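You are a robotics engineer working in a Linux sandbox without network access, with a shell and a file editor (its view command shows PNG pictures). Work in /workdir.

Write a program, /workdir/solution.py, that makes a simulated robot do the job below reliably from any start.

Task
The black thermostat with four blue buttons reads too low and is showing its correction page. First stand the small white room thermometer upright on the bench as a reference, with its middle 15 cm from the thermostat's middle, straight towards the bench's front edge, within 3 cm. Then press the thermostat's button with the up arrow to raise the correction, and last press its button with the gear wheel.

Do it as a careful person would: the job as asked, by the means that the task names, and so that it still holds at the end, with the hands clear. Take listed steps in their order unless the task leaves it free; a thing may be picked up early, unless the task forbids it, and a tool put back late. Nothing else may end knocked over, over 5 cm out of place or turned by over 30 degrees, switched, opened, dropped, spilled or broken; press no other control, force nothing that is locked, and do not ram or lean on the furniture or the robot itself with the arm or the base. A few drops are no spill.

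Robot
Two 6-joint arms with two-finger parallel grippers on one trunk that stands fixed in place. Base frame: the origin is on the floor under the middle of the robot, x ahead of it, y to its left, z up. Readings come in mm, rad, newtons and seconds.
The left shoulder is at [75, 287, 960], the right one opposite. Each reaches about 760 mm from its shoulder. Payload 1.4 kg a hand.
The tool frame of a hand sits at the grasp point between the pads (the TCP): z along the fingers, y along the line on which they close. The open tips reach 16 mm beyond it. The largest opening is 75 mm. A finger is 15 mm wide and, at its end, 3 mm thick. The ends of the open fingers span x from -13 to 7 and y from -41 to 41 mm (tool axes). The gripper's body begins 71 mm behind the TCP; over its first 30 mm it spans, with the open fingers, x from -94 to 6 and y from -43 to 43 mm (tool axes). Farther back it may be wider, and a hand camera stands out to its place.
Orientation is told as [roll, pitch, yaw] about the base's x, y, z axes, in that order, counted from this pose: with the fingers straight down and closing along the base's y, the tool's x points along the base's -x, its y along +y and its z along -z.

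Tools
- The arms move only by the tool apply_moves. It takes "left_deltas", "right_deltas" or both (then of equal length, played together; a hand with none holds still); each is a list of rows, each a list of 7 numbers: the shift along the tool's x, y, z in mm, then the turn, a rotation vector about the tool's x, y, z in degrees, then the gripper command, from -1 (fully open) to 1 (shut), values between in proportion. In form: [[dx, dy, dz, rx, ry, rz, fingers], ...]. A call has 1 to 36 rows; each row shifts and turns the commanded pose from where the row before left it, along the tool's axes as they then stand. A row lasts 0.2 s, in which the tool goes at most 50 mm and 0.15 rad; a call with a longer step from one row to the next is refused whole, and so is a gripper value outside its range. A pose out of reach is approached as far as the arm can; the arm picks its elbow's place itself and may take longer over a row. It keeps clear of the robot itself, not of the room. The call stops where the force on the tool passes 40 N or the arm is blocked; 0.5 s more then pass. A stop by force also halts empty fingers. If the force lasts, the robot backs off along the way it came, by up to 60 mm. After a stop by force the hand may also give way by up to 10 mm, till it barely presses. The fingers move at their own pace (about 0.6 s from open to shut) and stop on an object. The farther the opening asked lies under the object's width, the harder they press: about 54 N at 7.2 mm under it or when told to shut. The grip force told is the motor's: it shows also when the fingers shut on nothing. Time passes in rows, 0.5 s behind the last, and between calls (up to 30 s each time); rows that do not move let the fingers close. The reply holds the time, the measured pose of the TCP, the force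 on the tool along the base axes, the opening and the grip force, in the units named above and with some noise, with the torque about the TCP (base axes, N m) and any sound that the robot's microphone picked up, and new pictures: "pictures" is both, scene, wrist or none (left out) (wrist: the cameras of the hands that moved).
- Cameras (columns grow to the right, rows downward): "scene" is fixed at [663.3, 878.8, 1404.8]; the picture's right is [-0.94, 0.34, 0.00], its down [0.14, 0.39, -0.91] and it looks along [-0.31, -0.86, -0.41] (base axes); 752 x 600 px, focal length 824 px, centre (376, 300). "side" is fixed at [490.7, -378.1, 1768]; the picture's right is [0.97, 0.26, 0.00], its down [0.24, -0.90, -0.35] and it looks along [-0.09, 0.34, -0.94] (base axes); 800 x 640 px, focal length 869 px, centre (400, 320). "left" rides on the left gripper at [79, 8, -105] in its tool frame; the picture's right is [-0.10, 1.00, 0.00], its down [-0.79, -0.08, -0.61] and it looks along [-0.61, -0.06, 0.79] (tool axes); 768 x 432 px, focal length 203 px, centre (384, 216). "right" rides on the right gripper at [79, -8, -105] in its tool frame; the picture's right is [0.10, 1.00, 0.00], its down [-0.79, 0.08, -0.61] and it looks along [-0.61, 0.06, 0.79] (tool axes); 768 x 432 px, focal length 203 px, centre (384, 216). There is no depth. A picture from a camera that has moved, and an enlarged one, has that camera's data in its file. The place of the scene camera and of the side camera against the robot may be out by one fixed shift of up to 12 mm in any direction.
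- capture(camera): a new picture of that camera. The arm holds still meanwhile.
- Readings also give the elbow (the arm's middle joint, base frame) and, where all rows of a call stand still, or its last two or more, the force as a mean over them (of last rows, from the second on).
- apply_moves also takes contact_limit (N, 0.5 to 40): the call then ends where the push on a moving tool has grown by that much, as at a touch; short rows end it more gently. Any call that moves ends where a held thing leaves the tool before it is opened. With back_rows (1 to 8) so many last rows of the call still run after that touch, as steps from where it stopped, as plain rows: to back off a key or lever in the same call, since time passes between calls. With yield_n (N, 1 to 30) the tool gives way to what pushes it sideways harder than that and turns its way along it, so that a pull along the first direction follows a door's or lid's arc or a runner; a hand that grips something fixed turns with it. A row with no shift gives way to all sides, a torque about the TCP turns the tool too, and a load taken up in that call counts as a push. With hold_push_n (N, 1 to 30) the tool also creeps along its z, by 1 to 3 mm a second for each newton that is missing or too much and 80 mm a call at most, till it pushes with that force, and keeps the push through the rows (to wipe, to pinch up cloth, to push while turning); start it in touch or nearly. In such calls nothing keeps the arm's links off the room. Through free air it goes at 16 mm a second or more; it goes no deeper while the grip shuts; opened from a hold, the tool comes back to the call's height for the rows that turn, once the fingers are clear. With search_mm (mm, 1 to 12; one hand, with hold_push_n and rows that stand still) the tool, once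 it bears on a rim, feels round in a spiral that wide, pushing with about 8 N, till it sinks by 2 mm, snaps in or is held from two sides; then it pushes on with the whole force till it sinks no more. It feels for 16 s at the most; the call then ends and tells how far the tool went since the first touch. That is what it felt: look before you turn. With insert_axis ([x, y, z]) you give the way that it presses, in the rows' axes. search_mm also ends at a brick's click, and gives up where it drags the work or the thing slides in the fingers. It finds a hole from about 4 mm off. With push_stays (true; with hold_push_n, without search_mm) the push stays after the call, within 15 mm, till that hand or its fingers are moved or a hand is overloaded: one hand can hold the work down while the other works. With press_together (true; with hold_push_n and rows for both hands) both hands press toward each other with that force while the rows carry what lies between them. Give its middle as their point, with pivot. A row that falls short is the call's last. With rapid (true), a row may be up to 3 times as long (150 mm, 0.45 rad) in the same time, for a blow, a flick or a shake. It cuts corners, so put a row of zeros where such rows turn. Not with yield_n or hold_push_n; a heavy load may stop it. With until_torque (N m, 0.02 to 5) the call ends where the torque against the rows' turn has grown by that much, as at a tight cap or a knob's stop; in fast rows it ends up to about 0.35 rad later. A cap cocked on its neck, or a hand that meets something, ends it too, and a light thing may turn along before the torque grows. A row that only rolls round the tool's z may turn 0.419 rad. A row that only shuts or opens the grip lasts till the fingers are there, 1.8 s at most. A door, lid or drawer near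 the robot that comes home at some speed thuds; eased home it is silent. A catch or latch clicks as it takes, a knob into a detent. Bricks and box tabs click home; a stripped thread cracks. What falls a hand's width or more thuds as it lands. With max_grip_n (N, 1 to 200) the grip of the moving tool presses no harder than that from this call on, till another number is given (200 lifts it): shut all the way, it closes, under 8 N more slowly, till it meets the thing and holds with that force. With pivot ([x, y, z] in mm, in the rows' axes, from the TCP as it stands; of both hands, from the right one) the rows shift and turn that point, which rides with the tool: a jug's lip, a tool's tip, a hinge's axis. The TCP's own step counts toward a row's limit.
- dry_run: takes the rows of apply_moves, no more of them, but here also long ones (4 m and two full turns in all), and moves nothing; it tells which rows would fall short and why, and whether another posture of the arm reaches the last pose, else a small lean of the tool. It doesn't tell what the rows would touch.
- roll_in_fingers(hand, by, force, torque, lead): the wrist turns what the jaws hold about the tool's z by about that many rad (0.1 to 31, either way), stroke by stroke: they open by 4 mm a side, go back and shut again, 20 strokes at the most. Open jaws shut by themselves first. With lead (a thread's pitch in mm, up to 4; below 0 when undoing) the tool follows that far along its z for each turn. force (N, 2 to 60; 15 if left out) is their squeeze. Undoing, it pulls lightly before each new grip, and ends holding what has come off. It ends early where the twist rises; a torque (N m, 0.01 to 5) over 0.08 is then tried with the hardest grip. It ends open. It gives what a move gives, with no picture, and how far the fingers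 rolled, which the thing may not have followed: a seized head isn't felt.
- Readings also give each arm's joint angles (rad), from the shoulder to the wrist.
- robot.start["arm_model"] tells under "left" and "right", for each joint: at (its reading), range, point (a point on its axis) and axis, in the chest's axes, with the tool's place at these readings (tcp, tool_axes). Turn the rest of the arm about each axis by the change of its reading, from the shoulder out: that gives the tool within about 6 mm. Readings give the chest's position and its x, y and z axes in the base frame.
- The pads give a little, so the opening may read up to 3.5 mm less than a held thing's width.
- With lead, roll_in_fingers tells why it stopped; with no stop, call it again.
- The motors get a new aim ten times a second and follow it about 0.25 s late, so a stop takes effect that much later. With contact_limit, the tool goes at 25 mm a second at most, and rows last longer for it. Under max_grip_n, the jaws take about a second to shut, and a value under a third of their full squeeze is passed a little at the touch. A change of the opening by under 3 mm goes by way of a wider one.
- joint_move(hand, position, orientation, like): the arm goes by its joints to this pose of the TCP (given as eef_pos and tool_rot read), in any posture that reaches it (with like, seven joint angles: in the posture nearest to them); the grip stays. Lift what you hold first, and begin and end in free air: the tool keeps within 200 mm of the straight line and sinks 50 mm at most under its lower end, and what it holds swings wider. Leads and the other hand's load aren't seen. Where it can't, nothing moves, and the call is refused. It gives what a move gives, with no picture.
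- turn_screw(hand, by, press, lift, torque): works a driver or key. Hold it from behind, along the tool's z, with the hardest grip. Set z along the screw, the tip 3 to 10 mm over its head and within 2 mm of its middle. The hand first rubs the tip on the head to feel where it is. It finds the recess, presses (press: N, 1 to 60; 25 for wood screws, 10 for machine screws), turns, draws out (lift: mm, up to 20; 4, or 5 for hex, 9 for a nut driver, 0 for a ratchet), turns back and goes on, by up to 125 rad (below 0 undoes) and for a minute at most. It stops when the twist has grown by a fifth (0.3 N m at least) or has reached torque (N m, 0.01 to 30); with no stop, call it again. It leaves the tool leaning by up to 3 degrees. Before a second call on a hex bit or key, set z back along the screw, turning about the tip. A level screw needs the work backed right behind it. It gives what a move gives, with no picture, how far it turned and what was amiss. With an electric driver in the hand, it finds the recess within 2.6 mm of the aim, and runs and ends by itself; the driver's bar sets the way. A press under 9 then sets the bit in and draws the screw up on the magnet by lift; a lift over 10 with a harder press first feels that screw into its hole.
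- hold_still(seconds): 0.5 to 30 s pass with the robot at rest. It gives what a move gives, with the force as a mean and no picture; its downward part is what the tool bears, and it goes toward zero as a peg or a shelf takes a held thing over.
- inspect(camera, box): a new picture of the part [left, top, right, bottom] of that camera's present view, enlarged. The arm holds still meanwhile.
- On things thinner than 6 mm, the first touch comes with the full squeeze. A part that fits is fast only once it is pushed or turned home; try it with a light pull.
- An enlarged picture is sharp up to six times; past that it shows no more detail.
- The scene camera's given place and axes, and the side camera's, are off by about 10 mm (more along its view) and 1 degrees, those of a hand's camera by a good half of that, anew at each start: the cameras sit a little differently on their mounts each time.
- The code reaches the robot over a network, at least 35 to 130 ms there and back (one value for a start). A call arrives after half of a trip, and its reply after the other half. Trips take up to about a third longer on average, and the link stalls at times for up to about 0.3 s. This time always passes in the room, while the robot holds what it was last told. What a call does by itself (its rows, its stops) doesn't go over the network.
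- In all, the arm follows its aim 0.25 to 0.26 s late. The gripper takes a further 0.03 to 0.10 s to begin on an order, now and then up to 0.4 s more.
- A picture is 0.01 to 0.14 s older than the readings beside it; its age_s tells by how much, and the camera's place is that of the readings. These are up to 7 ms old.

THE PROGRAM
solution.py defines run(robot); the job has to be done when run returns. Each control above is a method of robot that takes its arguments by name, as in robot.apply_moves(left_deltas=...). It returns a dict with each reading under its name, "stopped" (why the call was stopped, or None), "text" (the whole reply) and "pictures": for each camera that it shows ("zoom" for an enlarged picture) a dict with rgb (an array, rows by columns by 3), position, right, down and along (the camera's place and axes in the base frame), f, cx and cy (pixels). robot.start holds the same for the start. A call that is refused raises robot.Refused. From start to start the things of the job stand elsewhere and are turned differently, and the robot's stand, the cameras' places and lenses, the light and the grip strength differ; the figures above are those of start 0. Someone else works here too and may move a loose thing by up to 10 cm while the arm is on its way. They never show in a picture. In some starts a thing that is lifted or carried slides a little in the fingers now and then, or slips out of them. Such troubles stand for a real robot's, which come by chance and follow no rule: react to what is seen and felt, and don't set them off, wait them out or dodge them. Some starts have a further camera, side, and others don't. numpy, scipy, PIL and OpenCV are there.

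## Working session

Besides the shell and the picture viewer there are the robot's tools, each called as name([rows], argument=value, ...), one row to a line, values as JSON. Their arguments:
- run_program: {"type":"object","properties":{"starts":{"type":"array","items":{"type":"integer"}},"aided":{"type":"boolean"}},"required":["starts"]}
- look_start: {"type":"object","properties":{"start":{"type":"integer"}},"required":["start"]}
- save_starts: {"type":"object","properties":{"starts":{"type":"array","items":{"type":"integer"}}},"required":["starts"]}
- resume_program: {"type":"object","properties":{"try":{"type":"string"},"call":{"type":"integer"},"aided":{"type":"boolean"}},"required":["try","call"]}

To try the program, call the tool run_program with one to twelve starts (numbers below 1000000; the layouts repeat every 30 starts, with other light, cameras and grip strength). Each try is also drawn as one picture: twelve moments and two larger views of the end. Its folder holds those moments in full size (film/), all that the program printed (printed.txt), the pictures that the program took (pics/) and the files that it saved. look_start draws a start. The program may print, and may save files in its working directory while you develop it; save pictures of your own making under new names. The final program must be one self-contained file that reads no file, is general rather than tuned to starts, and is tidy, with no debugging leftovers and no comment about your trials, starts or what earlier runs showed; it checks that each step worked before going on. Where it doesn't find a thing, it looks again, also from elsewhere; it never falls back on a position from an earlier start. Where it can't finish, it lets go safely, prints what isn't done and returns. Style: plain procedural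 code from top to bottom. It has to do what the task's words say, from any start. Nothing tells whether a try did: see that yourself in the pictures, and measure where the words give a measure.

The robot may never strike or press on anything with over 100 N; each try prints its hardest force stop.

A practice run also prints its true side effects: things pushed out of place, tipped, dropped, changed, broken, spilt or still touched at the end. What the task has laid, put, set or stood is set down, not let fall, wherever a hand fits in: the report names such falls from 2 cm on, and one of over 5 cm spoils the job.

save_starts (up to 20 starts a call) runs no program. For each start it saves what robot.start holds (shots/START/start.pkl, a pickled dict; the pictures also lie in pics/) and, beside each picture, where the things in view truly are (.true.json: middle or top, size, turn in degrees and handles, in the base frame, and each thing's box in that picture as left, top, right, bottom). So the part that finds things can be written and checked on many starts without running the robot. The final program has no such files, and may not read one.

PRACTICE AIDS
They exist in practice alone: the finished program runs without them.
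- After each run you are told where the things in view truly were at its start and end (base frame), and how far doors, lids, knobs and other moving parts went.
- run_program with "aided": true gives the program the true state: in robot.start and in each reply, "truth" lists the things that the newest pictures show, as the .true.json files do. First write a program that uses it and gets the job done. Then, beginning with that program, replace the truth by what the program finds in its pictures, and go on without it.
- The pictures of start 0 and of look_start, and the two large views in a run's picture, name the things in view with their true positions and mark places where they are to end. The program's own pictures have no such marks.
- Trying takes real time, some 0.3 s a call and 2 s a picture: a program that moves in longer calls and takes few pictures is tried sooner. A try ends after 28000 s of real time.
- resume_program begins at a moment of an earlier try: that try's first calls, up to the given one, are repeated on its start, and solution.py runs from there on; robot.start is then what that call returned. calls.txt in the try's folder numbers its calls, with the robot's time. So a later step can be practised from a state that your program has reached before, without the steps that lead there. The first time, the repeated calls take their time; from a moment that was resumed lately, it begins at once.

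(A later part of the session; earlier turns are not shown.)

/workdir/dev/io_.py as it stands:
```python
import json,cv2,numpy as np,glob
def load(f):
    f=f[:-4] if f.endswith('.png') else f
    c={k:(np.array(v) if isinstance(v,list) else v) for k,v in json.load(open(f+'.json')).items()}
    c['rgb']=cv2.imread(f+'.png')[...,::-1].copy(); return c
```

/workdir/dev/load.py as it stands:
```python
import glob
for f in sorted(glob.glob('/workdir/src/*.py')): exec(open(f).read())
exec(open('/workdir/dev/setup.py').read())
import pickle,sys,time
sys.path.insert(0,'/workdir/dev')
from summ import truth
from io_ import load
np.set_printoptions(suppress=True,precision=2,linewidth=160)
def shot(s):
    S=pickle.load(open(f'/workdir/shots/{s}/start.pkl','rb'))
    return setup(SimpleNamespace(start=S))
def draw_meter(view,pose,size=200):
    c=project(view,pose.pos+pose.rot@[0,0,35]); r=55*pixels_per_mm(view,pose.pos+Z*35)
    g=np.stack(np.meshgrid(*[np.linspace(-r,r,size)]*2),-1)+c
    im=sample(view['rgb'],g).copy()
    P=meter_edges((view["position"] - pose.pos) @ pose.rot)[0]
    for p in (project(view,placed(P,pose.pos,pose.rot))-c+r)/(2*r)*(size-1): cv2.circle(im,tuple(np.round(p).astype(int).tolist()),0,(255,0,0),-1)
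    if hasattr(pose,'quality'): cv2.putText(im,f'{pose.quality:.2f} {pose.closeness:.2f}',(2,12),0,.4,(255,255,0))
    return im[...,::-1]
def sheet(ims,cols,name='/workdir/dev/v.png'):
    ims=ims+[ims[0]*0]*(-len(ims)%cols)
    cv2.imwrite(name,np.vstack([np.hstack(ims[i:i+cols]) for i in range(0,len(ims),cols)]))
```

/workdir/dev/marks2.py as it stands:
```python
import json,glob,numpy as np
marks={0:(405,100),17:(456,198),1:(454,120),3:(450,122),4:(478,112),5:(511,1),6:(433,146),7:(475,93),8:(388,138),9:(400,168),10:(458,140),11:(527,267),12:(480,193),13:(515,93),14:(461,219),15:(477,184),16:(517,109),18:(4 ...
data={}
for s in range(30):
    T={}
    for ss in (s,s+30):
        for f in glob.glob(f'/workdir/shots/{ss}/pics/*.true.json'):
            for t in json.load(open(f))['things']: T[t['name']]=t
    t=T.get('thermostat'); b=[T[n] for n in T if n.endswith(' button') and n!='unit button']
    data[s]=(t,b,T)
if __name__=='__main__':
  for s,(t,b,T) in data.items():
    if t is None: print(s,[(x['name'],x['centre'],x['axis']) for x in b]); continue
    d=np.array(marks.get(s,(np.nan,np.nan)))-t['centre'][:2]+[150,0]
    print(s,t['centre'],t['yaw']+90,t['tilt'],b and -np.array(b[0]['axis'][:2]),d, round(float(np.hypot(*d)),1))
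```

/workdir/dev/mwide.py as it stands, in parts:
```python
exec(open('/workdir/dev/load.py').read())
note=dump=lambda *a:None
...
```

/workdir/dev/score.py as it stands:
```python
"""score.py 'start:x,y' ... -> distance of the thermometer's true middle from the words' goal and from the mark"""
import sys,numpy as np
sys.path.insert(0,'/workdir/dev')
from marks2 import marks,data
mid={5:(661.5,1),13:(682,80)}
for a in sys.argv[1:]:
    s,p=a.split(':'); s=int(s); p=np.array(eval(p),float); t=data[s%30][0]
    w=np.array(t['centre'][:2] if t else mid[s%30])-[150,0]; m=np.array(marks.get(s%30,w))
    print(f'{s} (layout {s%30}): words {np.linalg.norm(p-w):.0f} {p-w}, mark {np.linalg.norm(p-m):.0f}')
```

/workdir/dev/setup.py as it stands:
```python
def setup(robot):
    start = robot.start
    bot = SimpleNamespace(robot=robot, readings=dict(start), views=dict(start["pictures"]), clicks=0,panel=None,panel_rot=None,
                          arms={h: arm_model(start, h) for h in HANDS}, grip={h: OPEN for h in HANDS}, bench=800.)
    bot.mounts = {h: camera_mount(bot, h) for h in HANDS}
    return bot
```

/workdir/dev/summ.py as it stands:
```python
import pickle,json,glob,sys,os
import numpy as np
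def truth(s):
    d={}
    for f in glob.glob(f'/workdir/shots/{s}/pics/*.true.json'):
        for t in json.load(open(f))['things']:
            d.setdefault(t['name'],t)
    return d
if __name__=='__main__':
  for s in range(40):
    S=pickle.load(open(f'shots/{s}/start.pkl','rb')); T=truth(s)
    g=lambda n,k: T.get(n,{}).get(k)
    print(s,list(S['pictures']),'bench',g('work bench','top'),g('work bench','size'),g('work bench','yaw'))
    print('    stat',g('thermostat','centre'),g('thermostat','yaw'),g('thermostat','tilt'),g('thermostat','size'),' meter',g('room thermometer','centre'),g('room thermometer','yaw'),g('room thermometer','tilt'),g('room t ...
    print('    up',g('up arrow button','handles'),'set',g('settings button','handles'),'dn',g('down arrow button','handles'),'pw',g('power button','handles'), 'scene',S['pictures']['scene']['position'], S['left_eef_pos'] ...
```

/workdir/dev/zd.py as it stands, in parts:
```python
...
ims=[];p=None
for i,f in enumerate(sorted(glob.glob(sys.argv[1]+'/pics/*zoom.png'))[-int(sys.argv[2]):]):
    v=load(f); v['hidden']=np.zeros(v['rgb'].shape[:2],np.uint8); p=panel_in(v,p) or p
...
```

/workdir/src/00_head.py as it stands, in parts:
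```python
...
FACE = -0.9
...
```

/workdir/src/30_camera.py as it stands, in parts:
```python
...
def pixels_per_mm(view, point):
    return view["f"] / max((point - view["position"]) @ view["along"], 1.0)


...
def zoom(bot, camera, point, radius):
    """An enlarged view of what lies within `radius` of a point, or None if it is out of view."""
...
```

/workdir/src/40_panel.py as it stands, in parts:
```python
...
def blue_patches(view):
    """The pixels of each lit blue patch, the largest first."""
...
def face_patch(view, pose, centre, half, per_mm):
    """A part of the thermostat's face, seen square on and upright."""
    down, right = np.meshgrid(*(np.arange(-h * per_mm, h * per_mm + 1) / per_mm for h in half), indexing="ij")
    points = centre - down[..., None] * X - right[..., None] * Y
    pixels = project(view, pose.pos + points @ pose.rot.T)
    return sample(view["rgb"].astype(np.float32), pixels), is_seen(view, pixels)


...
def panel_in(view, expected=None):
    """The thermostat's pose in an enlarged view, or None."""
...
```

run_program(starts=[100,101,103,105,106,108,113,116,117,118,119,99])

```text
start 100: the program ran to its end; ended at 166 s after 138 calls; force stops 0; side effects: none; picture: runs/050_start100/film.png
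truly, at the start (base frame, mm): room thermometer middle [507.0, -185.0, 829.0], turned -113.0 degrees; work bench top [650.0, 100.0, 800.0], turned -90.0 degrees; up arrow button middle [616.0, 165.0, 855.0], slid to -0.0 (shut 0.0, open 1.0); settings button middle [616.0, 113.0, 855.0], slid to -0.0 (shut 0.0, open 1.0); down arrow button middle [601.0, 165.0, 855.0], slid to -0.0 (shut 0.0, open 1.0); power button middle [601.0, 113.0, 855.0], slid to -0.0 (shut 0.0, open 1.0); heater lead middle [579.0, 183.0, 807.0]; unit button middle [501.0, -183.0, 858.0], slid to -0.0 (shut 0.0, open 2.0); thermostat middle [608.0, 140.0, 828.0], turned -90.0 degrees; heater lock ring middle [602.0, 88.0, 832.0], turned to 0.0 degrees (shut 0.0, open 360.0); heater plug middle [602.0, 77.0, 832.0], turned 100.0 degrees; sensor housing middle [650.0, 141.0, 829.0], slid to 0.0 (shut 0.0, open 0.0); pencil middle [630.0, -512.0, 804.0], turned -4.0 degrees; sensor cap middle [663.0, 141.0, 829.0], turned -90.0 degrees; fan plug middle [566.0, -186.0, 807.0], turned 11.0 degrees; fan lock ring middle [565.0, -175.0, 808.0], turned to 360.0 degrees (shut 0.0, open 360.0)
truly, at the end (base frame, mm): room thermometer middle [456.0, 144.0, 829.0], turned -113.0 degrees; up arrow button middle [617.0, 164.0, 855.0], slid to -0.0 (shut 0.0, open 1.0); unit button middle [450.0, 146.0, 858.0], slid to -0.0 (shut 0.0, open 2.0); pencil middle [630.0, -512.0, 804.0], turned -4.0 degrees; fan plug middle [566.0, -186.0, 807.0], turned 11.0 degrees; warming plate middle [665.0, 460.0, 808.0], turned -90.0 degrees; fan lock ring middle [565.0, -175.0, 808.0], turned to 360.0 degrees (shut 0.0, open 360.0); heater lead middle [580.0, 183.0, 807.0]
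truly, parts that move: up arrow button slides from 0 (shut) to 1 (open) mm: -0 at the start, -0 to -0 on the way, -0 at the end; settings button slides from 0 (shut) to 1 (open) mm: -0 at the start, -0 to -0 on the way, -0 at the end; down arrow button slides from 0 (shut) to 1 (open) mm: -0 at the start, -0 to -0 on the way, -0 at the end; power button slides from 0 (shut) to 1 (open) mm: -0 at the start, -0 to -0 on the way, -0 at the end; unit button slides from 0 (shut) to 2 (open) mm: -0 at the start, -0 to -0 on the way, -0 at the end; heater lock ring turns from 0 (shut) to 360 (open) degrees: 0 at the start, 0 to 0 on the way, 0 at the end; sensor housing slides from 0 (shut) to 0 (open) mm: 0 at the start, 0 to 0 on the way, 0 at the end; fan lock ring turns from 0 (shut) to 360 (open) degrees: 360 at the start, 360 to 360 on the way, 360 at the end
Done: standing the thermometer 15 cm before the thermostat
Done: pressing the up button
Done: pressing the gear button

start 101: the program ran to its end; ended at 145 s after 133 calls; force stops 0; side effects: none; picture: runs/050_start101/film.png
truly, at the start (base frame, mm): room thermometer middle [555.0, 5.0, 829.0], turned -26.0 degrees; work bench top [700.0, 150.0, 800.0], turned -90.0 degrees; fan plug middle [616.0, -136.0, 807.0], turned 11.0 degrees; fan lock ring middle [615.0, -125.0, 808.0], turned to 360.0 degrees (shut 0.0, open 360.0); pencil middle [680.0, -462.0, 804.0], turned -4.0 degrees; unit button middle [552.0, 0.0, 858.0], slid to -0.0 (shut 0.0, open 2.0); fan lead middle [732.0, -332.0, 802.0]; heater lead middle [628.0, 259.0, 806.0]; heater lock ring middle [676.0, 213.0, 833.0], turned to 0.0 degrees (shut 0.0, open 360.0); heater plug middle [675.0, 202.0, 832.0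], turned 110.0 degrees; thermostat middle [686.0, 264.0, 830.0], turned -95.0 degrees; notebook middle [700.0, -590.0, 806.0], turned -84.0 degrees
truly, at the end (base frame, mm): room thermometer middle [524.0, 274.0, 829.0], turned -26.0 degrees; work bench top [700.0, 150.0, 800.0], turned -90.0 degrees; up arrow button middle [697.0, 287.0, 857.0], slid to -0.0 (shut 0.0, open 1.0); unit button middle [522.0, 269.0, 858.0], slid to -0.0 (shut 0.0, open 2.0); heater lead middle [628.0, 259.0, 806.0]; pencil middle [680.0, -462.0, 804.0], turned -4.0 degrees
truly, parts that move: fan lock ring turns from 0 (shut) to 360 (open) degrees: 360 at the start, 360 to 360 on the way, 360 at the end; unit button slides from 0 (shut) to 2 (open) mm: -0 at the start, -0 to -0 on the way, -0 at the end; heater lock ring turns from 0 (shut) to 360 (open) degrees: 0 at the start, 0 to 0 on the way, 0 at the end; up arrow button slides from 0 (shut) to 1 (open) mm: -0 at the start, -0 to -0 on the way, -0 at the end; settings button slides from 0 (shut) to 1 (open) mm: -0 at the start, -0 to 0.2 on the way, -0 at the end; power button slides from 0 (shut) to 1 (open) mm: -0 at the start, -0 to -0 on the way, -0 at the end; down arrow button slides from 0 (shut) to 1 (open) mm: -0 at the start, -0 to -0 on the way, -0 at the end; output socket slides from 0 (shut) to 0 (open) mm: 0 at the start, 0 to 0 on the way, 0 at the end
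Done: standing the thermometer 15 cm before the thermostat
Done: pressing the up button
Done: pressing the gear button

start 103: the program ran to its end; ended at 173 s after 157 calls; force stops 0; side effects: none; picture: runs/050_start103/film.png
truly, at the start (base frame, mm): room thermometer middle [540.0, -119.0, 829.0], turned -50.0 degrees; work bench top [750.0, 50.0, 800.0], turned -90.0 degrees; up arrow button middle [694.0, 103.0, 857.0], slid to -0.0 (shut 0.0, open 1.0); settings button middle [689.0, 52.0, 856.0], slid to -0.0 (shut 0.0, open 1.0); unit button middle [535.0, -123.0, 858.0], slid to -0.0 (shut 0.0, open 2.0)
truly, at the end (base frame, mm): room thermometer middle [522.0, 86.0, 829.0], turned -51.0 degrees; work bench top [750.0, 50.0, 800.0], turned -90.0 degrees; up arrow button middle [695.0, 103.0, 857.0], slid to -0.0 (shut 0.0, open 1.0); settings button middle [690.0, 52.0, 856.0], slid to -0.0 (shut 0.0, open 1.0)
truly, parts that move: up arrow button slides from 0 (shut) to 1 (open) mm: -0 at the start, -0 to -0 on the way, -0 at the end; settings button slides from 0 (shut) to 1 (open) mm: -0 at the start, -0 to -0 on the way, -0 at the end; unit button slides from 0 (shut) to 2 (open) mm: -0 at the start, -0 to -0 on the way, -0 at the end; down arrow button slides from 0 (shut) to 1 (open) mm: -0 at the start, -0 to -0 on the way, -0 at the end; power button slides from 0 (shut) to 1 (open) mm: -0 at the start, -0 to -0 on the way, -0 at the end; heater lock ring turns from 0 (shut) to 360 (open) degrees: 0 at the start, 0 to 0 on the way, 0 at the end; sensor housing slides from 0 (shut) to 0 (open) mm: 0 at the start, 0 to 0 on the way, 0 at the end; fan lock ring turns from 0 (shut) to 360 (open) degrees: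 360 at the start, 360 to 360 on the way, 360 at the end
Done: standing the thermometer 15 cm before the thermostat
Done: pressing the up button
Done: pressing the gear button

start 105: the program ran to its end; ended at 151 s after 134 calls; force stops 0; side effects: none; picture: runs/050_start105/film.png
truly, at the start (base frame, mm): room thermometer middle [550.0, -147.0, 829.0], turned 134.0 degrees; work bench top [700.0, 100.0, 800.0], turned -90.0 degrees; up arrow button middle [659.0, 191.0, 857.0], slid to -0.0 (shut 0.0, open 1.0); settings button middle [650.0, 141.0, 856.0], slid to -0.0 (shut 0.0, open 1.0); down arrow button middle [644.0, 194.0, 858.0], slid to -0.0 (shut 0.0, open 1.0); power button middle [635.0, 143.0, 856.0], slid to -0.0 (shut 0.0, open 1.0); heater lead middle [619.0, 195.0, 807.0]; heater lock ring middle [631.0, 119.0, 833.0], turned to 0.0 degrees (shut 0.0, open 360.0); thermostat middle [646.0, 169.0, 830.0], turned -100.0 degrees; heater plug middle [630.0, 109.0, 833.0], turned 115.0 degrees; unit button middle [554.0, -143.0, 858.0], slid to -0.0 (shut 0.0, open 2.0); sensor housing middle [687.0, 163.0, 830.0], slid to 0.0 (shut 0.0, open 0.0); sensor cap middle [701.0, 161.0, 830.0], turned -100.0 degrees
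truly, at the end (base frame, mm): room thermometer middle [488.0, 182.0, 829.0], turned 135.0 degrees; work bench top [700.0, 100.0, 800.0], turned -90.0 degrees; up arrow button middle [659.0, 191.0, 857.0], slid to -0.0 (shut 0.0, open 1.0); settings button middle [650.0, 140.0, 856.0], slid to -0.0 (shut 0.0, open 1.0); unit button middle [493.0, 187.0, 858.0], slid to -0.0 (shut 0.0, open 2.0)
truly, parts that move: up arrow button slides from 0 (shut) to 1 (open) mm: -0 at the start, -0 to -0 on the way, -0 at the end; settings button slides from 0 (shut) to 1 (open) mm: -0 at the start, -0 to -0 on the way, -0 at the end; down arrow button slides from 0 (shut) to 1 (open) mm: -0 at the start, -0 to -0 on the way, -0 at the end; power button slides from 0 (shut) to 1 (open) mm: -0 at the start, -0 to -0 on the way, -0 at the end; heater lock ring turns from 0 (shut) to 360 (open) degrees: 0 at the start, 0 to 0 on the way, 0 at the end; unit button slides from 0 (shut) to 2 (open) mm: -0 at the start, -0 to -0 on the way, -0 at the end; sensor housing slides from 0 (shut) to 0 (open) mm: 0 at the start, 0 to 0 on the way, 0 at the end; output socket slides from 0 (shut) to 0 (open) mm: 0 at the start, 0 to 0 on the way, 0 at the end
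Done: standing the thermometer 15 cm before the thermostat
Done: pressing the up button
Done: pressing the gear button

start 106: the program ran to its end; ended at 235 s after 176 calls; force stops 0; side effects: none; picture: runs/050_start106/film.png
truly, at the start (base frame, mm): room thermometer middle [563.0, -162.0, 829.0], turned -101.0 degrees; work bench top [750.0, 100.0, 800.0], turned -90.0 degrees; up arrow button middle [691.0, 125.0, 857.0], slid to -0.0 (shut 0.0, open 1.0); settings button middle [687.0, 74.0, 856.0], slid to -0.0 (shut 0.0, open 1.0); unit button middle [557.0, -161.0, 858.0], slid to -0.0 (shut 0.0, open 2.0)
truly, at the end (base frame, mm): room thermometer middle [525.0, 108.0, 829.0], turned -97.0 degrees; work bench top [750.0, 100.0, 800.0], turned -90.0 degrees; up arrow button middle [691.0, 125.0, 857.0], slid to -0.0 (shut 0.0, open 1.0); settings button middle [687.0, 74.0, 856.0], slid to -0.0 (shut 0.0, open 1.0); unit button middle [519.0, 109.0, 858.0], slid to -0.0 (shut 0.0, open 2.0)
truly, parts that move: up arrow button slides from 0 (shut) to 1 (open) mm: -0 at the start, -0 to -0 on the way, -0 at the end; settings button slides from 0 (shut) to 1 (open) mm: -0 at the start, -0 to -0 on the way, -0 at the end; unit button slides from 0 (shut) to 2 (open) mm: -0 at the start, -0 to -0 on the way, -0 at the end; power button slides from 0 (shut) to 1 (open) mm: -0 at the start, -0 to -0 on the way, -0 at the end; heater lock ring turns from 0 (shut) to 360 (open) degrees: 0 at the start, 0 to 0 on the way, 0 at the end; down arrow button slides from 0 (shut) to 1 (open) mm: -0 at the start, -0 to -0 on the way, -0 at the end; sensor housing slides from 0 (shut) to 0 (open) mm: 0 at the start, 0 to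 0 on the way, 0 at the end; fan lock ring turns from 0 (shut) to 360 (open) degrees: 360 at the start, 360 to 360 on the way, 360 at the end
Done: standing the thermometer 15 cm before the thermostat
Done: pressing the up button
Done: pressing the gear button

start 108: the program ran to its end; ended at 162 s after 128 calls; force stops 0; side effects: none; picture: runs/050_start108/film.png
truly, at the start (base frame, mm): room thermometer middle [602.0, -59.0, 829.0], turned 7.0 degrees; work bench top [700.0, 100.0, 800.0], turned -90.0 degrees; up arrow button middle [658.0, 157.0, 857.0], slid to -0.0 (shut 0.0, open 1.0); settings button middle [654.0, 106.0, 856.0], slid to -0.0 (shut 0.0, open 1.0); down arrow button middle [643.0, 159.0, 858.0], slid to -0.0 (shut 0.0, open 1.0); heater lead middle [630.0, 181.0, 806.0]; power button middle [639.0, 107.0, 857.0], slid to -0.0 (shut 0.0, open 1.0); thermostat middle [647.0, 134.0, 830.0], turned -94.0 degrees; heater lock ring middle [637.0, 83.0, 834.0], turned to 0.0 degrees (shut 0.0, open 360.0); heater plug middle [636.0, 72.0, 833.0], turned 148.0 degrees; sensor housing middle [689.0, 132.0, 829.0], slid to 0.0 (shut 0.0, open 0.0); sensor cap middle [702.0, 131.0, 829.0], turned -94.0 degrees; unit button middle [603.0, -65.0, 858.0], slid to -0.0 (shut 0.0, open 2.0)
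truly, at the end (base frame, mm): room thermometer middle [487.0, 146.0, 829.0], turned 48.0 degrees; work bench top [700.0, 100.0, 800.0], turned -90.0 degrees; up arrow button middle [658.0, 157.0, 857.0], slid to -0.0 (shut 0.0, open 1.0); settings button middle [654.0, 106.0, 856.0], slid to -0.0 (shut 0.0, open 1.0); unit button middle [492.0, 142.0, 858.0], slid to -0.0 (shut 0.0, open 2.0); pencil middle [680.0, -512.0, 804.0], turned -4.0 degrees
truly, parts that move: up arrow button slides from 0 (shut) to 1 (open) mm: -0 at the start, -0 to -0 on the way, -0 at the end; settings button slides from 0 (shut) to 1 (open) mm: -0 at the start, -0 to -0 on the way, -0 at the end; down arrow button slides from 0 (shut) to 1 (open) mm: -0 at the start, -0 to -0 on the way, -0 at the end; power button slides from 0 (shut) to 1 (open) mm: -0 at the start, -0 to -0 on the way, -0 at the end; heater lock ring turns from 0 (shut) to 360 (open) degrees: 0 at the start, 0 to 0 on the way, 0 at the end; sensor housing slides from 0 (shut) to 0 (open) mm: 0 at the start, 0 to 0 on the way, 0 at the end; unit button slides from 0 (shut) to 2 (open) mm: -0 at the start, -0 to -0 on the way, -0 at the end; output socket slides from 0 (shut) to 0 (open) mm: 0 at the start, 0 to 0 on the way, 0 at the end
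Done: standing the thermometer 15 cm before the thermostat
Done: pressing the up button
Done: pressing the gear button

start 113: the program ran to its end; ended at 136 s after 133 calls; force stops 0; side effects: none; picture: runs/050_start113/film.png
truly, at the start (base frame, mm): room thermometer middle [589.0, -56.0, 829.0], turned 136.0 degrees; work bench top [750.0, 150.0, 800.0], turned -90.0 degrees; up arrow button middle [687.0, 219.0, 857.0], slid to -0.0 (shut 0.0, open 1.0); settings button middle [677.0, 169.0, 856.0], slid to -0.0 (shut 0.0, open 1.0); power button middle [662.0, 171.0, 857.0], slid to -0.0 (shut 0.0, open 1.0); heater plug middle [655.0, 137.0, 833.0], turned 136.0 degrees; heater lock ring middle [657.0, 147.0, 834.0], turned to 0.0 degrees (shut 0.0, open 360.0); unit button middle [593.0, -52.0, 858.0], slid to -0.0 (shut 0.0, open 2.0); down arrow button middle [672.0, 222.0, 858.0], slid to -0.0 (shut 0.0, open 1.0); thermostat middle [673.0, 197.0, 830.0], turned -101.0 degrees; heater lead middle [665.0, 240.0, 807.0]
truly, at the end (base frame, mm): room thermometer middle [514.0, 198.0, 829.0], turned 136.0 degrees; work bench top [750.0, 150.0, 800.0], turned -90.0 degrees; up arrow button middle [687.0, 218.0, 857.0], slid to -0.0 (shut 0.0, open 1.0); settings button middle [677.0, 168.0, 856.0], slid to -0.0 (shut 0.0, open 1.0); unit button middle [518.0, 203.0, 858.0], slid to -0.0 (shut 0.0, open 2.0)
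truly, parts that move: up arrow button slides from 0 (shut) to 1 (open) mm: -0 at the start, -0 to -0 on the way, -0 at the end; settings button slides from 0 (shut) to 1 (open) mm: -0 at the start, -0 to -0 on the way, -0 at the end; power button slides from 0 (shut) to 1 (open) mm: -0 at the start, -0 to -0 on the way, -0 at the end; heater lock ring turns from 0 (shut) to 360 (open) degrees: 0 at the start, 0 to 0 on the way, 0 at the end; unit button slides from 0 (shut) to 2 (open) mm: -0 at the start, -0 to -0 on the way, -0 at the end; down arrow button slides from 0 (shut) to 1 (open) mm: -0 at the start, -0 to -0 on the way, -0 at the end; output socket slides from 0 (shut) to 0 (open) mm: 0 at the start, 0 to 0 on the way, 0 at the end; sensor housing slides from 0 (shut) to 0 (open) mm: 0 at the start, 0 to 0 on the way, 0 at the end
Done: standing the thermometer 15 cm before the thermostat
Done: pressing the up button
Done: pressing the gear button

start 116: the program ran to its end; ended at 213 s after 167 calls; force stops 0; side effects: none; picture: runs/050_start116/film.png
truly, at the start (base frame, mm): room thermometer middle [534.0, 30.0, 829.0], turned -178.0 degrees; work bench top [700.0, 150.0, 800.0], turned -90.0 degrees; up arrow button middle [619.0, 168.0, 858.0], slid to -0.0 (shut 0.0, open 1.0); settings button middle [618.0, 117.0, 857.0], slid to -0.0 (shut 0.0, open 1.0); unit button middle [534.0, 36.0, 858.0], slid to -0.0 (shut 0.0, open 2.0); down arrow button middle [604.0, 168.0, 858.0], slid to -0.0 (shut 0.0, open 1.0); power button middle [603.0, 117.0, 858.0], slid to -0.0 (shut 0.0, open 1.0); thermostat middle [609.0, 144.0, 831.0], turned -91.0 degrees; heater lead middle [627.0, 224.0, 806.0]; heater lock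 ring middle [601.0, 92.0, 835.0], turned to 0.0 degrees (shut 0.0, open 360.0); heater plug middle [601.0, 81.0, 834.0], turned 163.0 degrees; fan lock ring middle [615.0, -125.0, 808.0], turned to 360.0 degrees (shut 0.0, open 360.0); fan plug middle [616.0, -136.0, 807.0], turned 11.0 degrees; sensor housing middle [650.0, 144.0, 829.0], slid to 0.0 (shut 0.0, open 0.0); sensor cap middle [664.0, 143.0, 828.0], turned -91.0 degrees
truly, at the end (base frame, mm): room thermometer middle [447.0, 146.0, 829.0], turned -178.0 degrees; work bench top [700.0, 150.0, 800.0], turned -90.0 degrees; up arrow button middle [620.0, 168.0, 858.0], slid to -0.0 (shut 0.0, open 1.0); settings button middle [618.0, 116.0, 857.0], slid to -0.0 (shut 0.0, open 1.0); unit button middle [447.0, 152.0, 858.0], slid to -0.0 (shut 0.0, open 2.0); pencil middle [680.0, -462.0, 804.0], turned -4.0 degrees
truly, parts that move: up arrow button slides from 0 (shut) to 1 (open) mm: -0 at the start, -0 to -0 on the way, -0 at the end; settings button slides from 0 (shut) to 1 (open) mm: -0 at the start, -0 to -0 on the way, -0 at the end; unit button slides from 0 (shut) to 2 (open) mm: -0 at the start, -0 to -0 on the way, -0 at the end; down arrow button slides from 0 (shut) to 1 (open) mm: -0 at the start, -0 to -0 on the way, -0 at the end; power button slides from 0 (shut) to 1 (open) mm: -0 at the start, -0 to -0 on the way, -0 at the end; heater lock ring turns from 0 (shut) to 360 (open) degrees: 0 at the start, 0 to 0 on the way, 0 at the end; fan lock ring turns from 0 (shut) to 360 (open) degrees: 360 at the start, 360 to 360 on the way, 360 at the end; sensor housing slides from 0 (shut) to 0 (open) mm: 0 at the start, 0 to 0 on the way, 0 at the end
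Done: standing the thermometer 15 cm before the thermostat
Done: pressing the up button
Done: pressing the gear button

start 117: the program ran to its end; ended at 152 s after 136 calls; force stops 0; side effects: none; picture: runs/050_start117/film.png
truly, at the start (base frame, mm): room thermometer middle [393.0, -6.0, 829.0], turned 39.0 degrees; work bench top [650.0, 150.0, 800.0], turned -90.0 degrees; up arrow button middle [561.0, 114.0, 855.0], slid to -0.0 (shut 0.0, open 1.0); settings button middle [561.0, 62.0, 855.0], slid to -0.0 (shut 0.0, open 1.0); unit button middle [397.0, -11.0, 858.0], slid to -0.0 (shut 0.0, open 2.0); down arrow button middle [546.0, 114.0, 855.0], slid to -0.0 (shut 0.0, open 1.0); heater lead middle [492.0, -83.0, 811.0]; power button middle [546.0, 62.0, 855.0], slid to -0.0 (shut 0.0, open 1.0); thermostat middle [553.0, 89.0, 828.0], turned -90.0 degrees; heater lock ring middle [547.0, 37.0, 832.0], turned to 0.0 degrees (shut 0.0, open 360.0); heater plug middle [547.0, 26.0, 832.0], turned 100.0 degrees; sensor housing middle [595.0, 90.0, 829.0], slid to 0.0 (shut 0.0, open 0.0); sensor cap middle [608.0, 90.0, 829.0], turned -90.0 degrees; fan lock ring middle [565.0, -125.0, 808.0], turned to 360.0 degrees (shut 0.0, open 360.0); fan plug middle [566.0, -136.0, 807.0], turned 11.0 degrees; supply lead middle [673.0, 78.0, 807.0]
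truly, at the end (base frame, mm): room thermometer middle [396.0, 91.0, 829.0], turned 40.0 degrees; work bench top [650.0, 150.0, 800.0], turned -90.0 degrees; up arrow button middle [562.0, 113.0, 855.0], slid to -0.0 (shut 0.0, open 1.0); settings button middle [561.0, 62.0, 855.0], slid to -0.0 (shut 0.0, open 1.0); pencil middle [630.0, -462.0, 804.0], turned -4.0 degrees; unit button middle [400.0, 87.0, 858.0], slid to -0.0 (shut 0.0, open 2.0); notebook middle [650.0, -590.0, 806.0], turned -84.0 degrees
truly, parts that move: up arrow button slides from 0 (shut) to 1 (open) mm: -0 at the start, -0 to 0.2 on the way, -0 at the end; settings button slides from 0 (shut) to 1 (open) mm: -0 at the start, -0 to -0 on the way, -0 at the end; unit button slides from 0 (shut) to 2 (open) mm: -0 at the start, -0 to -0 on the way, -0 at the end; down arrow button slides from 0 (shut) to 1 (open) mm: -0 at the start, -0 to -0 on the way, -0 at the end; power button slides from 0 (shut) to 1 (open) mm: -0 at the start, -0 to -0 on the way, -0 at the end; heater lock ring turns from 0 (shut) to 360 (open) degrees: 0 at the start, 0 to 0 on the way, 0 at the end; sensor housing slides from 0 (shut) to 0 (open) mm: 0 at the start, 0 to 0 on the way, 0 at the end; fan lock ring turns from 0 (shut) to 360 (open) degrees: 360 at the start, 360 to 360 on the way, 360 at the end
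Done: standing the thermometer 15 cm before the thermostat
Done: pressing the up button
Done: pressing the gear button

start 118: the program ran to its end; ended at 161 s after 144 calls; force stops 0; side effects: none; picture: runs/050_start118/film.png
truly, at the start (base frame, mm): room thermometer middle [469.0, -128.0, 829.0], turned 1.0 degrees; work bench top [650.0, 150.0, 800.0], turned -90.0 degrees; up arrow button middle [594.0, 113.0, 855.0], slid to -0.0 (shut 0.0, open 1.0); settings button middle [594.0, 61.0, 855.0], slid to -0.0 (shut 0.0, open 1.0); down arrow button middle [579.0, 113.0, 855.0], slid to -0.0 (shut 0.0, open 1.0); power button middle [579.0, 61.0, 855.0], slid to -0.0 (shut 0.0, open 1.0); thermostat middle [586.0, 88.0, 828.0], turned -90.0 degrees; heater lead middle [503.0, -53.0, 816.0]; heater lock ring middle [580.0, 36.0, 832.0], turned to 0.0 degrees (shut 0.0, open 360.0); heater plug middle [580.0, 25.0, 832.0], turned 93.0 degrees; unit button middle [469.0, -134.0, 858.0], slid to -0.0 (shut 0.0, open 2.0); sensor housing middle [628.0, 89.0, 829.0], slid to 0.0 (shut 0.0, open 0.0); sensor cap middle [641.0, 89.0, 829.0], turned -90.0 degrees; pencil middle [630.0, -462.0, 804.0], turned -4.0 degrees
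truly, at the end (base frame, mm): room thermometer middle [436.0, 88.0, 829.0], turned 42.0 degrees; work bench top [650.0, 150.0, 800.0], turned -90.0 degrees; up arrow button middle [594.0, 113.0, 855.0], slid to -0.0 (shut 0.0, open 1.0); settings button middle [594.0, 61.0, 855.0], slid to -0.0 (shut 0.0, open 1.0); pencil middle [630.0, -462.0, 804.0], turned -4.0 degrees; unit button middle [440.0, 84.0, 858.0], slid to -0.0 (shut 0.0, open 2.0); notebook middle [650.0, -590.0, 806.0], turned -84.0 degrees
truly, parts that move: up arrow button slides from 0 (shut) to 1 (open) mm: -0 at the start, -0 to 0.1 on the way, -0 at the end; settings button slides from 0 (shut) to 1 (open) mm: -0 at the start, -0 to -0 on the way, -0 at the end; down arrow button slides from 0 (shut) to 1 (open) mm: -0 at the start, -0 to -0 on the way, -0 at the end; power button slides from 0 (shut) to 1 (open) mm: -0 at the start, -0 to -0 on the way, -0 at the end; heater lock ring turns from 0 (shut) to 360 (open) degrees: 0 at the start, 0 to 0 on the way, 0 at the end; unit button slides from 0 (shut) to 2 (open) mm: -0 at the start, -0 to -0 on the way, -0 at the end; sensor housing slides from 0 (shut) to 0 (open) mm: 0 at the start, 0 to 0 on the way, 0 at the end; output socket slides from 0 (shut) to 0 (open) mm: 0 at the start, 0 to 0 on the way, -0 at the end
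Done: standing the thermometer 15 cm before the thermostat
Done: pressing the up button
Done: pressing the gear button

start 119: the program ran to its end; ended at 166 s after 138 calls; force stops 0; side effects: none; picture: runs/050_start119/film.png
truly, at the start (base frame, mm): room thermometer middle [550.0, -150.0, 829.0], turned -27.0 degrees; work bench top [750.0, 50.0, 800.0], turned -90.0 degrees; unit button middle [547.0, -155.0, 858.0], slid to -0.0 (shut 0.0, open 2.0); heater lead middle [663.0, 151.0, 806.0]; heater lock ring middle [674.0, 85.0, 833.0], turned to 0.0 degrees (shut 0.0, open 360.0); heater plug middle [673.0, 74.0, 833.0], turned 133.0 degrees; thermostat middle [683.0, 136.0, 830.0], turned -94.0 degrees
truly, at the end (base frame, mm): room thermometer middle [523.0, 149.0, 829.0], turned 31.0 degrees; work bench top [750.0, 50.0, 800.0], turned -90.0 degrees; unit button middle [526.0, 144.0, 858.0], slid to -0.0 (shut 0.0, open 2.0)
truly, parts that move: unit button slides from 0 (shut) to 2 (open) mm: -0 at the start, -0 to -0 on the way, -0 at the end; heater lock ring turns from 0 (shut) to 360 (open) degrees: 0 at the start, 0 to 0 on the way, 0 at the end; up arrow button slides from 0 (shut) to 1 (open) mm: -0 at the start, -0 to -0 on the way, -0 at the end; settings button slides from 0 (shut) to 1 (open) mm: -0 at the start, -0 to -0 on the way, -0 at the end; power button slides from 0 (shut) to 1 (open) mm: -0 at the start, -0 to -0 on the way, -0 at the end; down arrow button slides from 0 (shut) to 1 (open) mm: -0 at the start, -0 to -0 on the way, -0 at the end; output socket slides from 0 (shut) to 0 (open) mm: 0 at the start, 0 to 0 on the way, 0 at the end; sensor housing slides from 0 (shut) to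 0 (open) mm: 0 at the start, 0 to 0 on the way, 0 at the end
Done: standing the thermometer 15 cm before the thermostat
Done: pressing the up button
Done: pressing the gear button

start 99: the program ran to its end; ended at 238 s after 181 calls; force stops 0; side effects: none; picture: runs/050_start99/film.png
truly, at the start (base frame, mm): room thermometer middle [533.0, -14.0, 829.0], turned -92.0 degrees; work bench top [700.0, 100.0, 800.0], turned -90.0 degrees; up arrow button middle [552.0, 212.0, 857.0], slid to -0.0 (shut 0.0, open 1.0); down arrow button middle [537.0, 213.0, 857.0], slid to -0.0 (shut 0.0, open 1.0); thermostat middle [543.0, 186.0, 831.0], turned -93.0 degrees; heater lock ring middle [534.0, 135.0, 837.0], turned to 0.0 degrees (shut 0.0, open 360.0); heater plug middle [533.0, 125.0, 838.0], turned -62.0 degrees; sensor housing middle [585.0, 185.0, 833.0], slid to 0.0 (shut 0.0, open 0.0); sensor cap middle [598.0, 184.0, 833.0], turned -93.0 degrees; heater lead middle [596.0, 206.0, 808.0]; unit button middle [527.0, -14.0, 858.0], slid to -0.0 (shut 0.0, open 2.0); supply lead middle [663.0, 95.0, 807.0]; fan plug middle [616.0, -186.0, 807.0], turned 11.0 degrees; fan lock ring middle [615.0, -175.0, 808.0], turned to 360.0 degrees (shut 0.0, open 360.0); pencil middle [680.0, -512.0, 804.0], turned -4.0 degrees
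truly, at the end (base frame, mm): room thermometer middle [394.0, 183.0, 829.0], turned -105.0 degrees; work bench top [700.0, 100.0, 800.0], turned -90.0 degrees; up arrow button middle [552.0, 213.0, 857.0], slid to -0.0 (shut 0.0, open 1.0); unit button middle [388.0, 185.0, 858.0], slid to -0.0 (shut 0.0, open 2.0); down arrow button middle [536.0, 214.0, 857.0], slid to -0.0 (shut 0.0, open 1.0); thermostat middle [542.0, 188.0, 831.0], turned -94.0 degrees; sensor housing middle [584.0, 186.0, 833.0], slid to 0.0 (shut 0.0, open 0.0); pencil middle [680.0, -512.0, 804.0], turned -4.0 degrees; heater lead middle [595.0, 207.0, 808.0]; heater plug middle [532.0, 126.0, 838.0], turned -63.0 degrees
truly, parts that move: up arrow button slides from 0 (shut) to 1 (open) mm: -0 at the start, -0 to -0 on the way, -0 at the end; down arrow button slides from 0 (shut) to 1 (open) mm: -0 at the start, -0 to -0 on the way, -0 at the end; heater lock ring turns from 0 (shut) to 360 (open) degrees: 0 at the start, 0 to 0 on the way, 0 at the end; sensor housing slides from 0 (shut) to 0 (open) mm: 0 at the start, 0 to 0 on the way, 0 at the end; unit button slides from 0 (shut) to 2 (open) mm: -0 at the start, -0 to -0 on the way, -0 at the end; fan lock ring turns from 0 (shut) to 360 (open) degrees: 360 at the start, 360 to 360 on the way, 360 at the end; settings button slides from 0 (shut) to 1 (open) mm: -0 at the start, -0 to 0.1 on the way, -0 at the end; power button slides from 0 (shut) to 1 (open) mm: -0 at the start, -0 to -0 on the way, -0 at the end
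Done: standing the thermometer 15 cm before the thermostat
Done: pressing the up button
Done: pressing the gear button
```

```bash
cd /workdir; cat > dev/fin.py <<'E'
exec(open('/workdir/dev/load.py').read())
note=lambda *a:None
from multiprocessing import Pool
def one(d):
    ims=[];p=None
    for f in sorted(glob.glob(d+'/pics/*zoom.png')):
        v=load(f); v['hidden']=np.zeros(v['rgb'].shape[:2],np.uint8)
        if v['position'][2]>1250 or not blue_patches(v): continue
        q=panel_in(v,p)
        if q is None or pixels_per_mm(v,q.pos)<2.5: continue
        p=q; im=face_patch(v,p,FACE*Z,(6.4,10),4)[0]
        top=cv2.morphologyEx(im[...,0],cv2.MORPH_TOPHAT,np.ones((9,9)))
        if np.percentile(top[:25],96)>0.6*np.percentile(top[27:],95): ims.append(cv2.resize(im[...,::-1].astype(np.uint8),(72,46)))
    ims=[ims[int(round(i))].copy() for i in np.linspace(0,len(ims)-1,12)]
    lab=np.zeros((46,44,3),np.uint8); cv2.putText(lab,d.split('start')[-1],(2,28),0,.45,(255,255,255))
    return np.hstack([lab]+ims)
with Pool(2) as P: cv2.imwrite('/workdir/dev/v.png',np.vstack(P.map(one,sys.argv[1:])))
E
time python3 dev/fin.py runs/050_*
```

```text
real	0m13.808s
user	0m25.359s
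sys	0m0.438s
```

```bash
cd /workdir; python3 dev/score.py 100:456,144 101:524,274 103:522,86 105:488,182 106:525,108 108:487,146 113:514,198 116:447,146 117:396,91 118:436,88 119:523,149 99:394,183
```

```text
100 (layout 10): words 4 [-2.  4.], mark 4
101 (layout 11): words 16 [-12.  10.], mark 8
103 (layout 13): words 12 [-10.   6.], mark 10
105 (layout 15): words 15 [-8. 13.], mark 11
106 (layout 16): words 8 [-5.  6.], mark 8
108 (layout 18): words 16 [-10.  12.], mark 4
113 (layout 23): words 9 [-9.  1.], mark 15
116 (layout 26): words 12 [-12.   2.], mark 16
117 (layout 27): words 7 [-7.  2.], mark 7
118 (layout 28): words 0 [0. 0.], mark 0
119 (layout 29): words 16 [-10.  13.], mark 7
99 (layout 9): words 3 [ 1. -3.], mark 16
```

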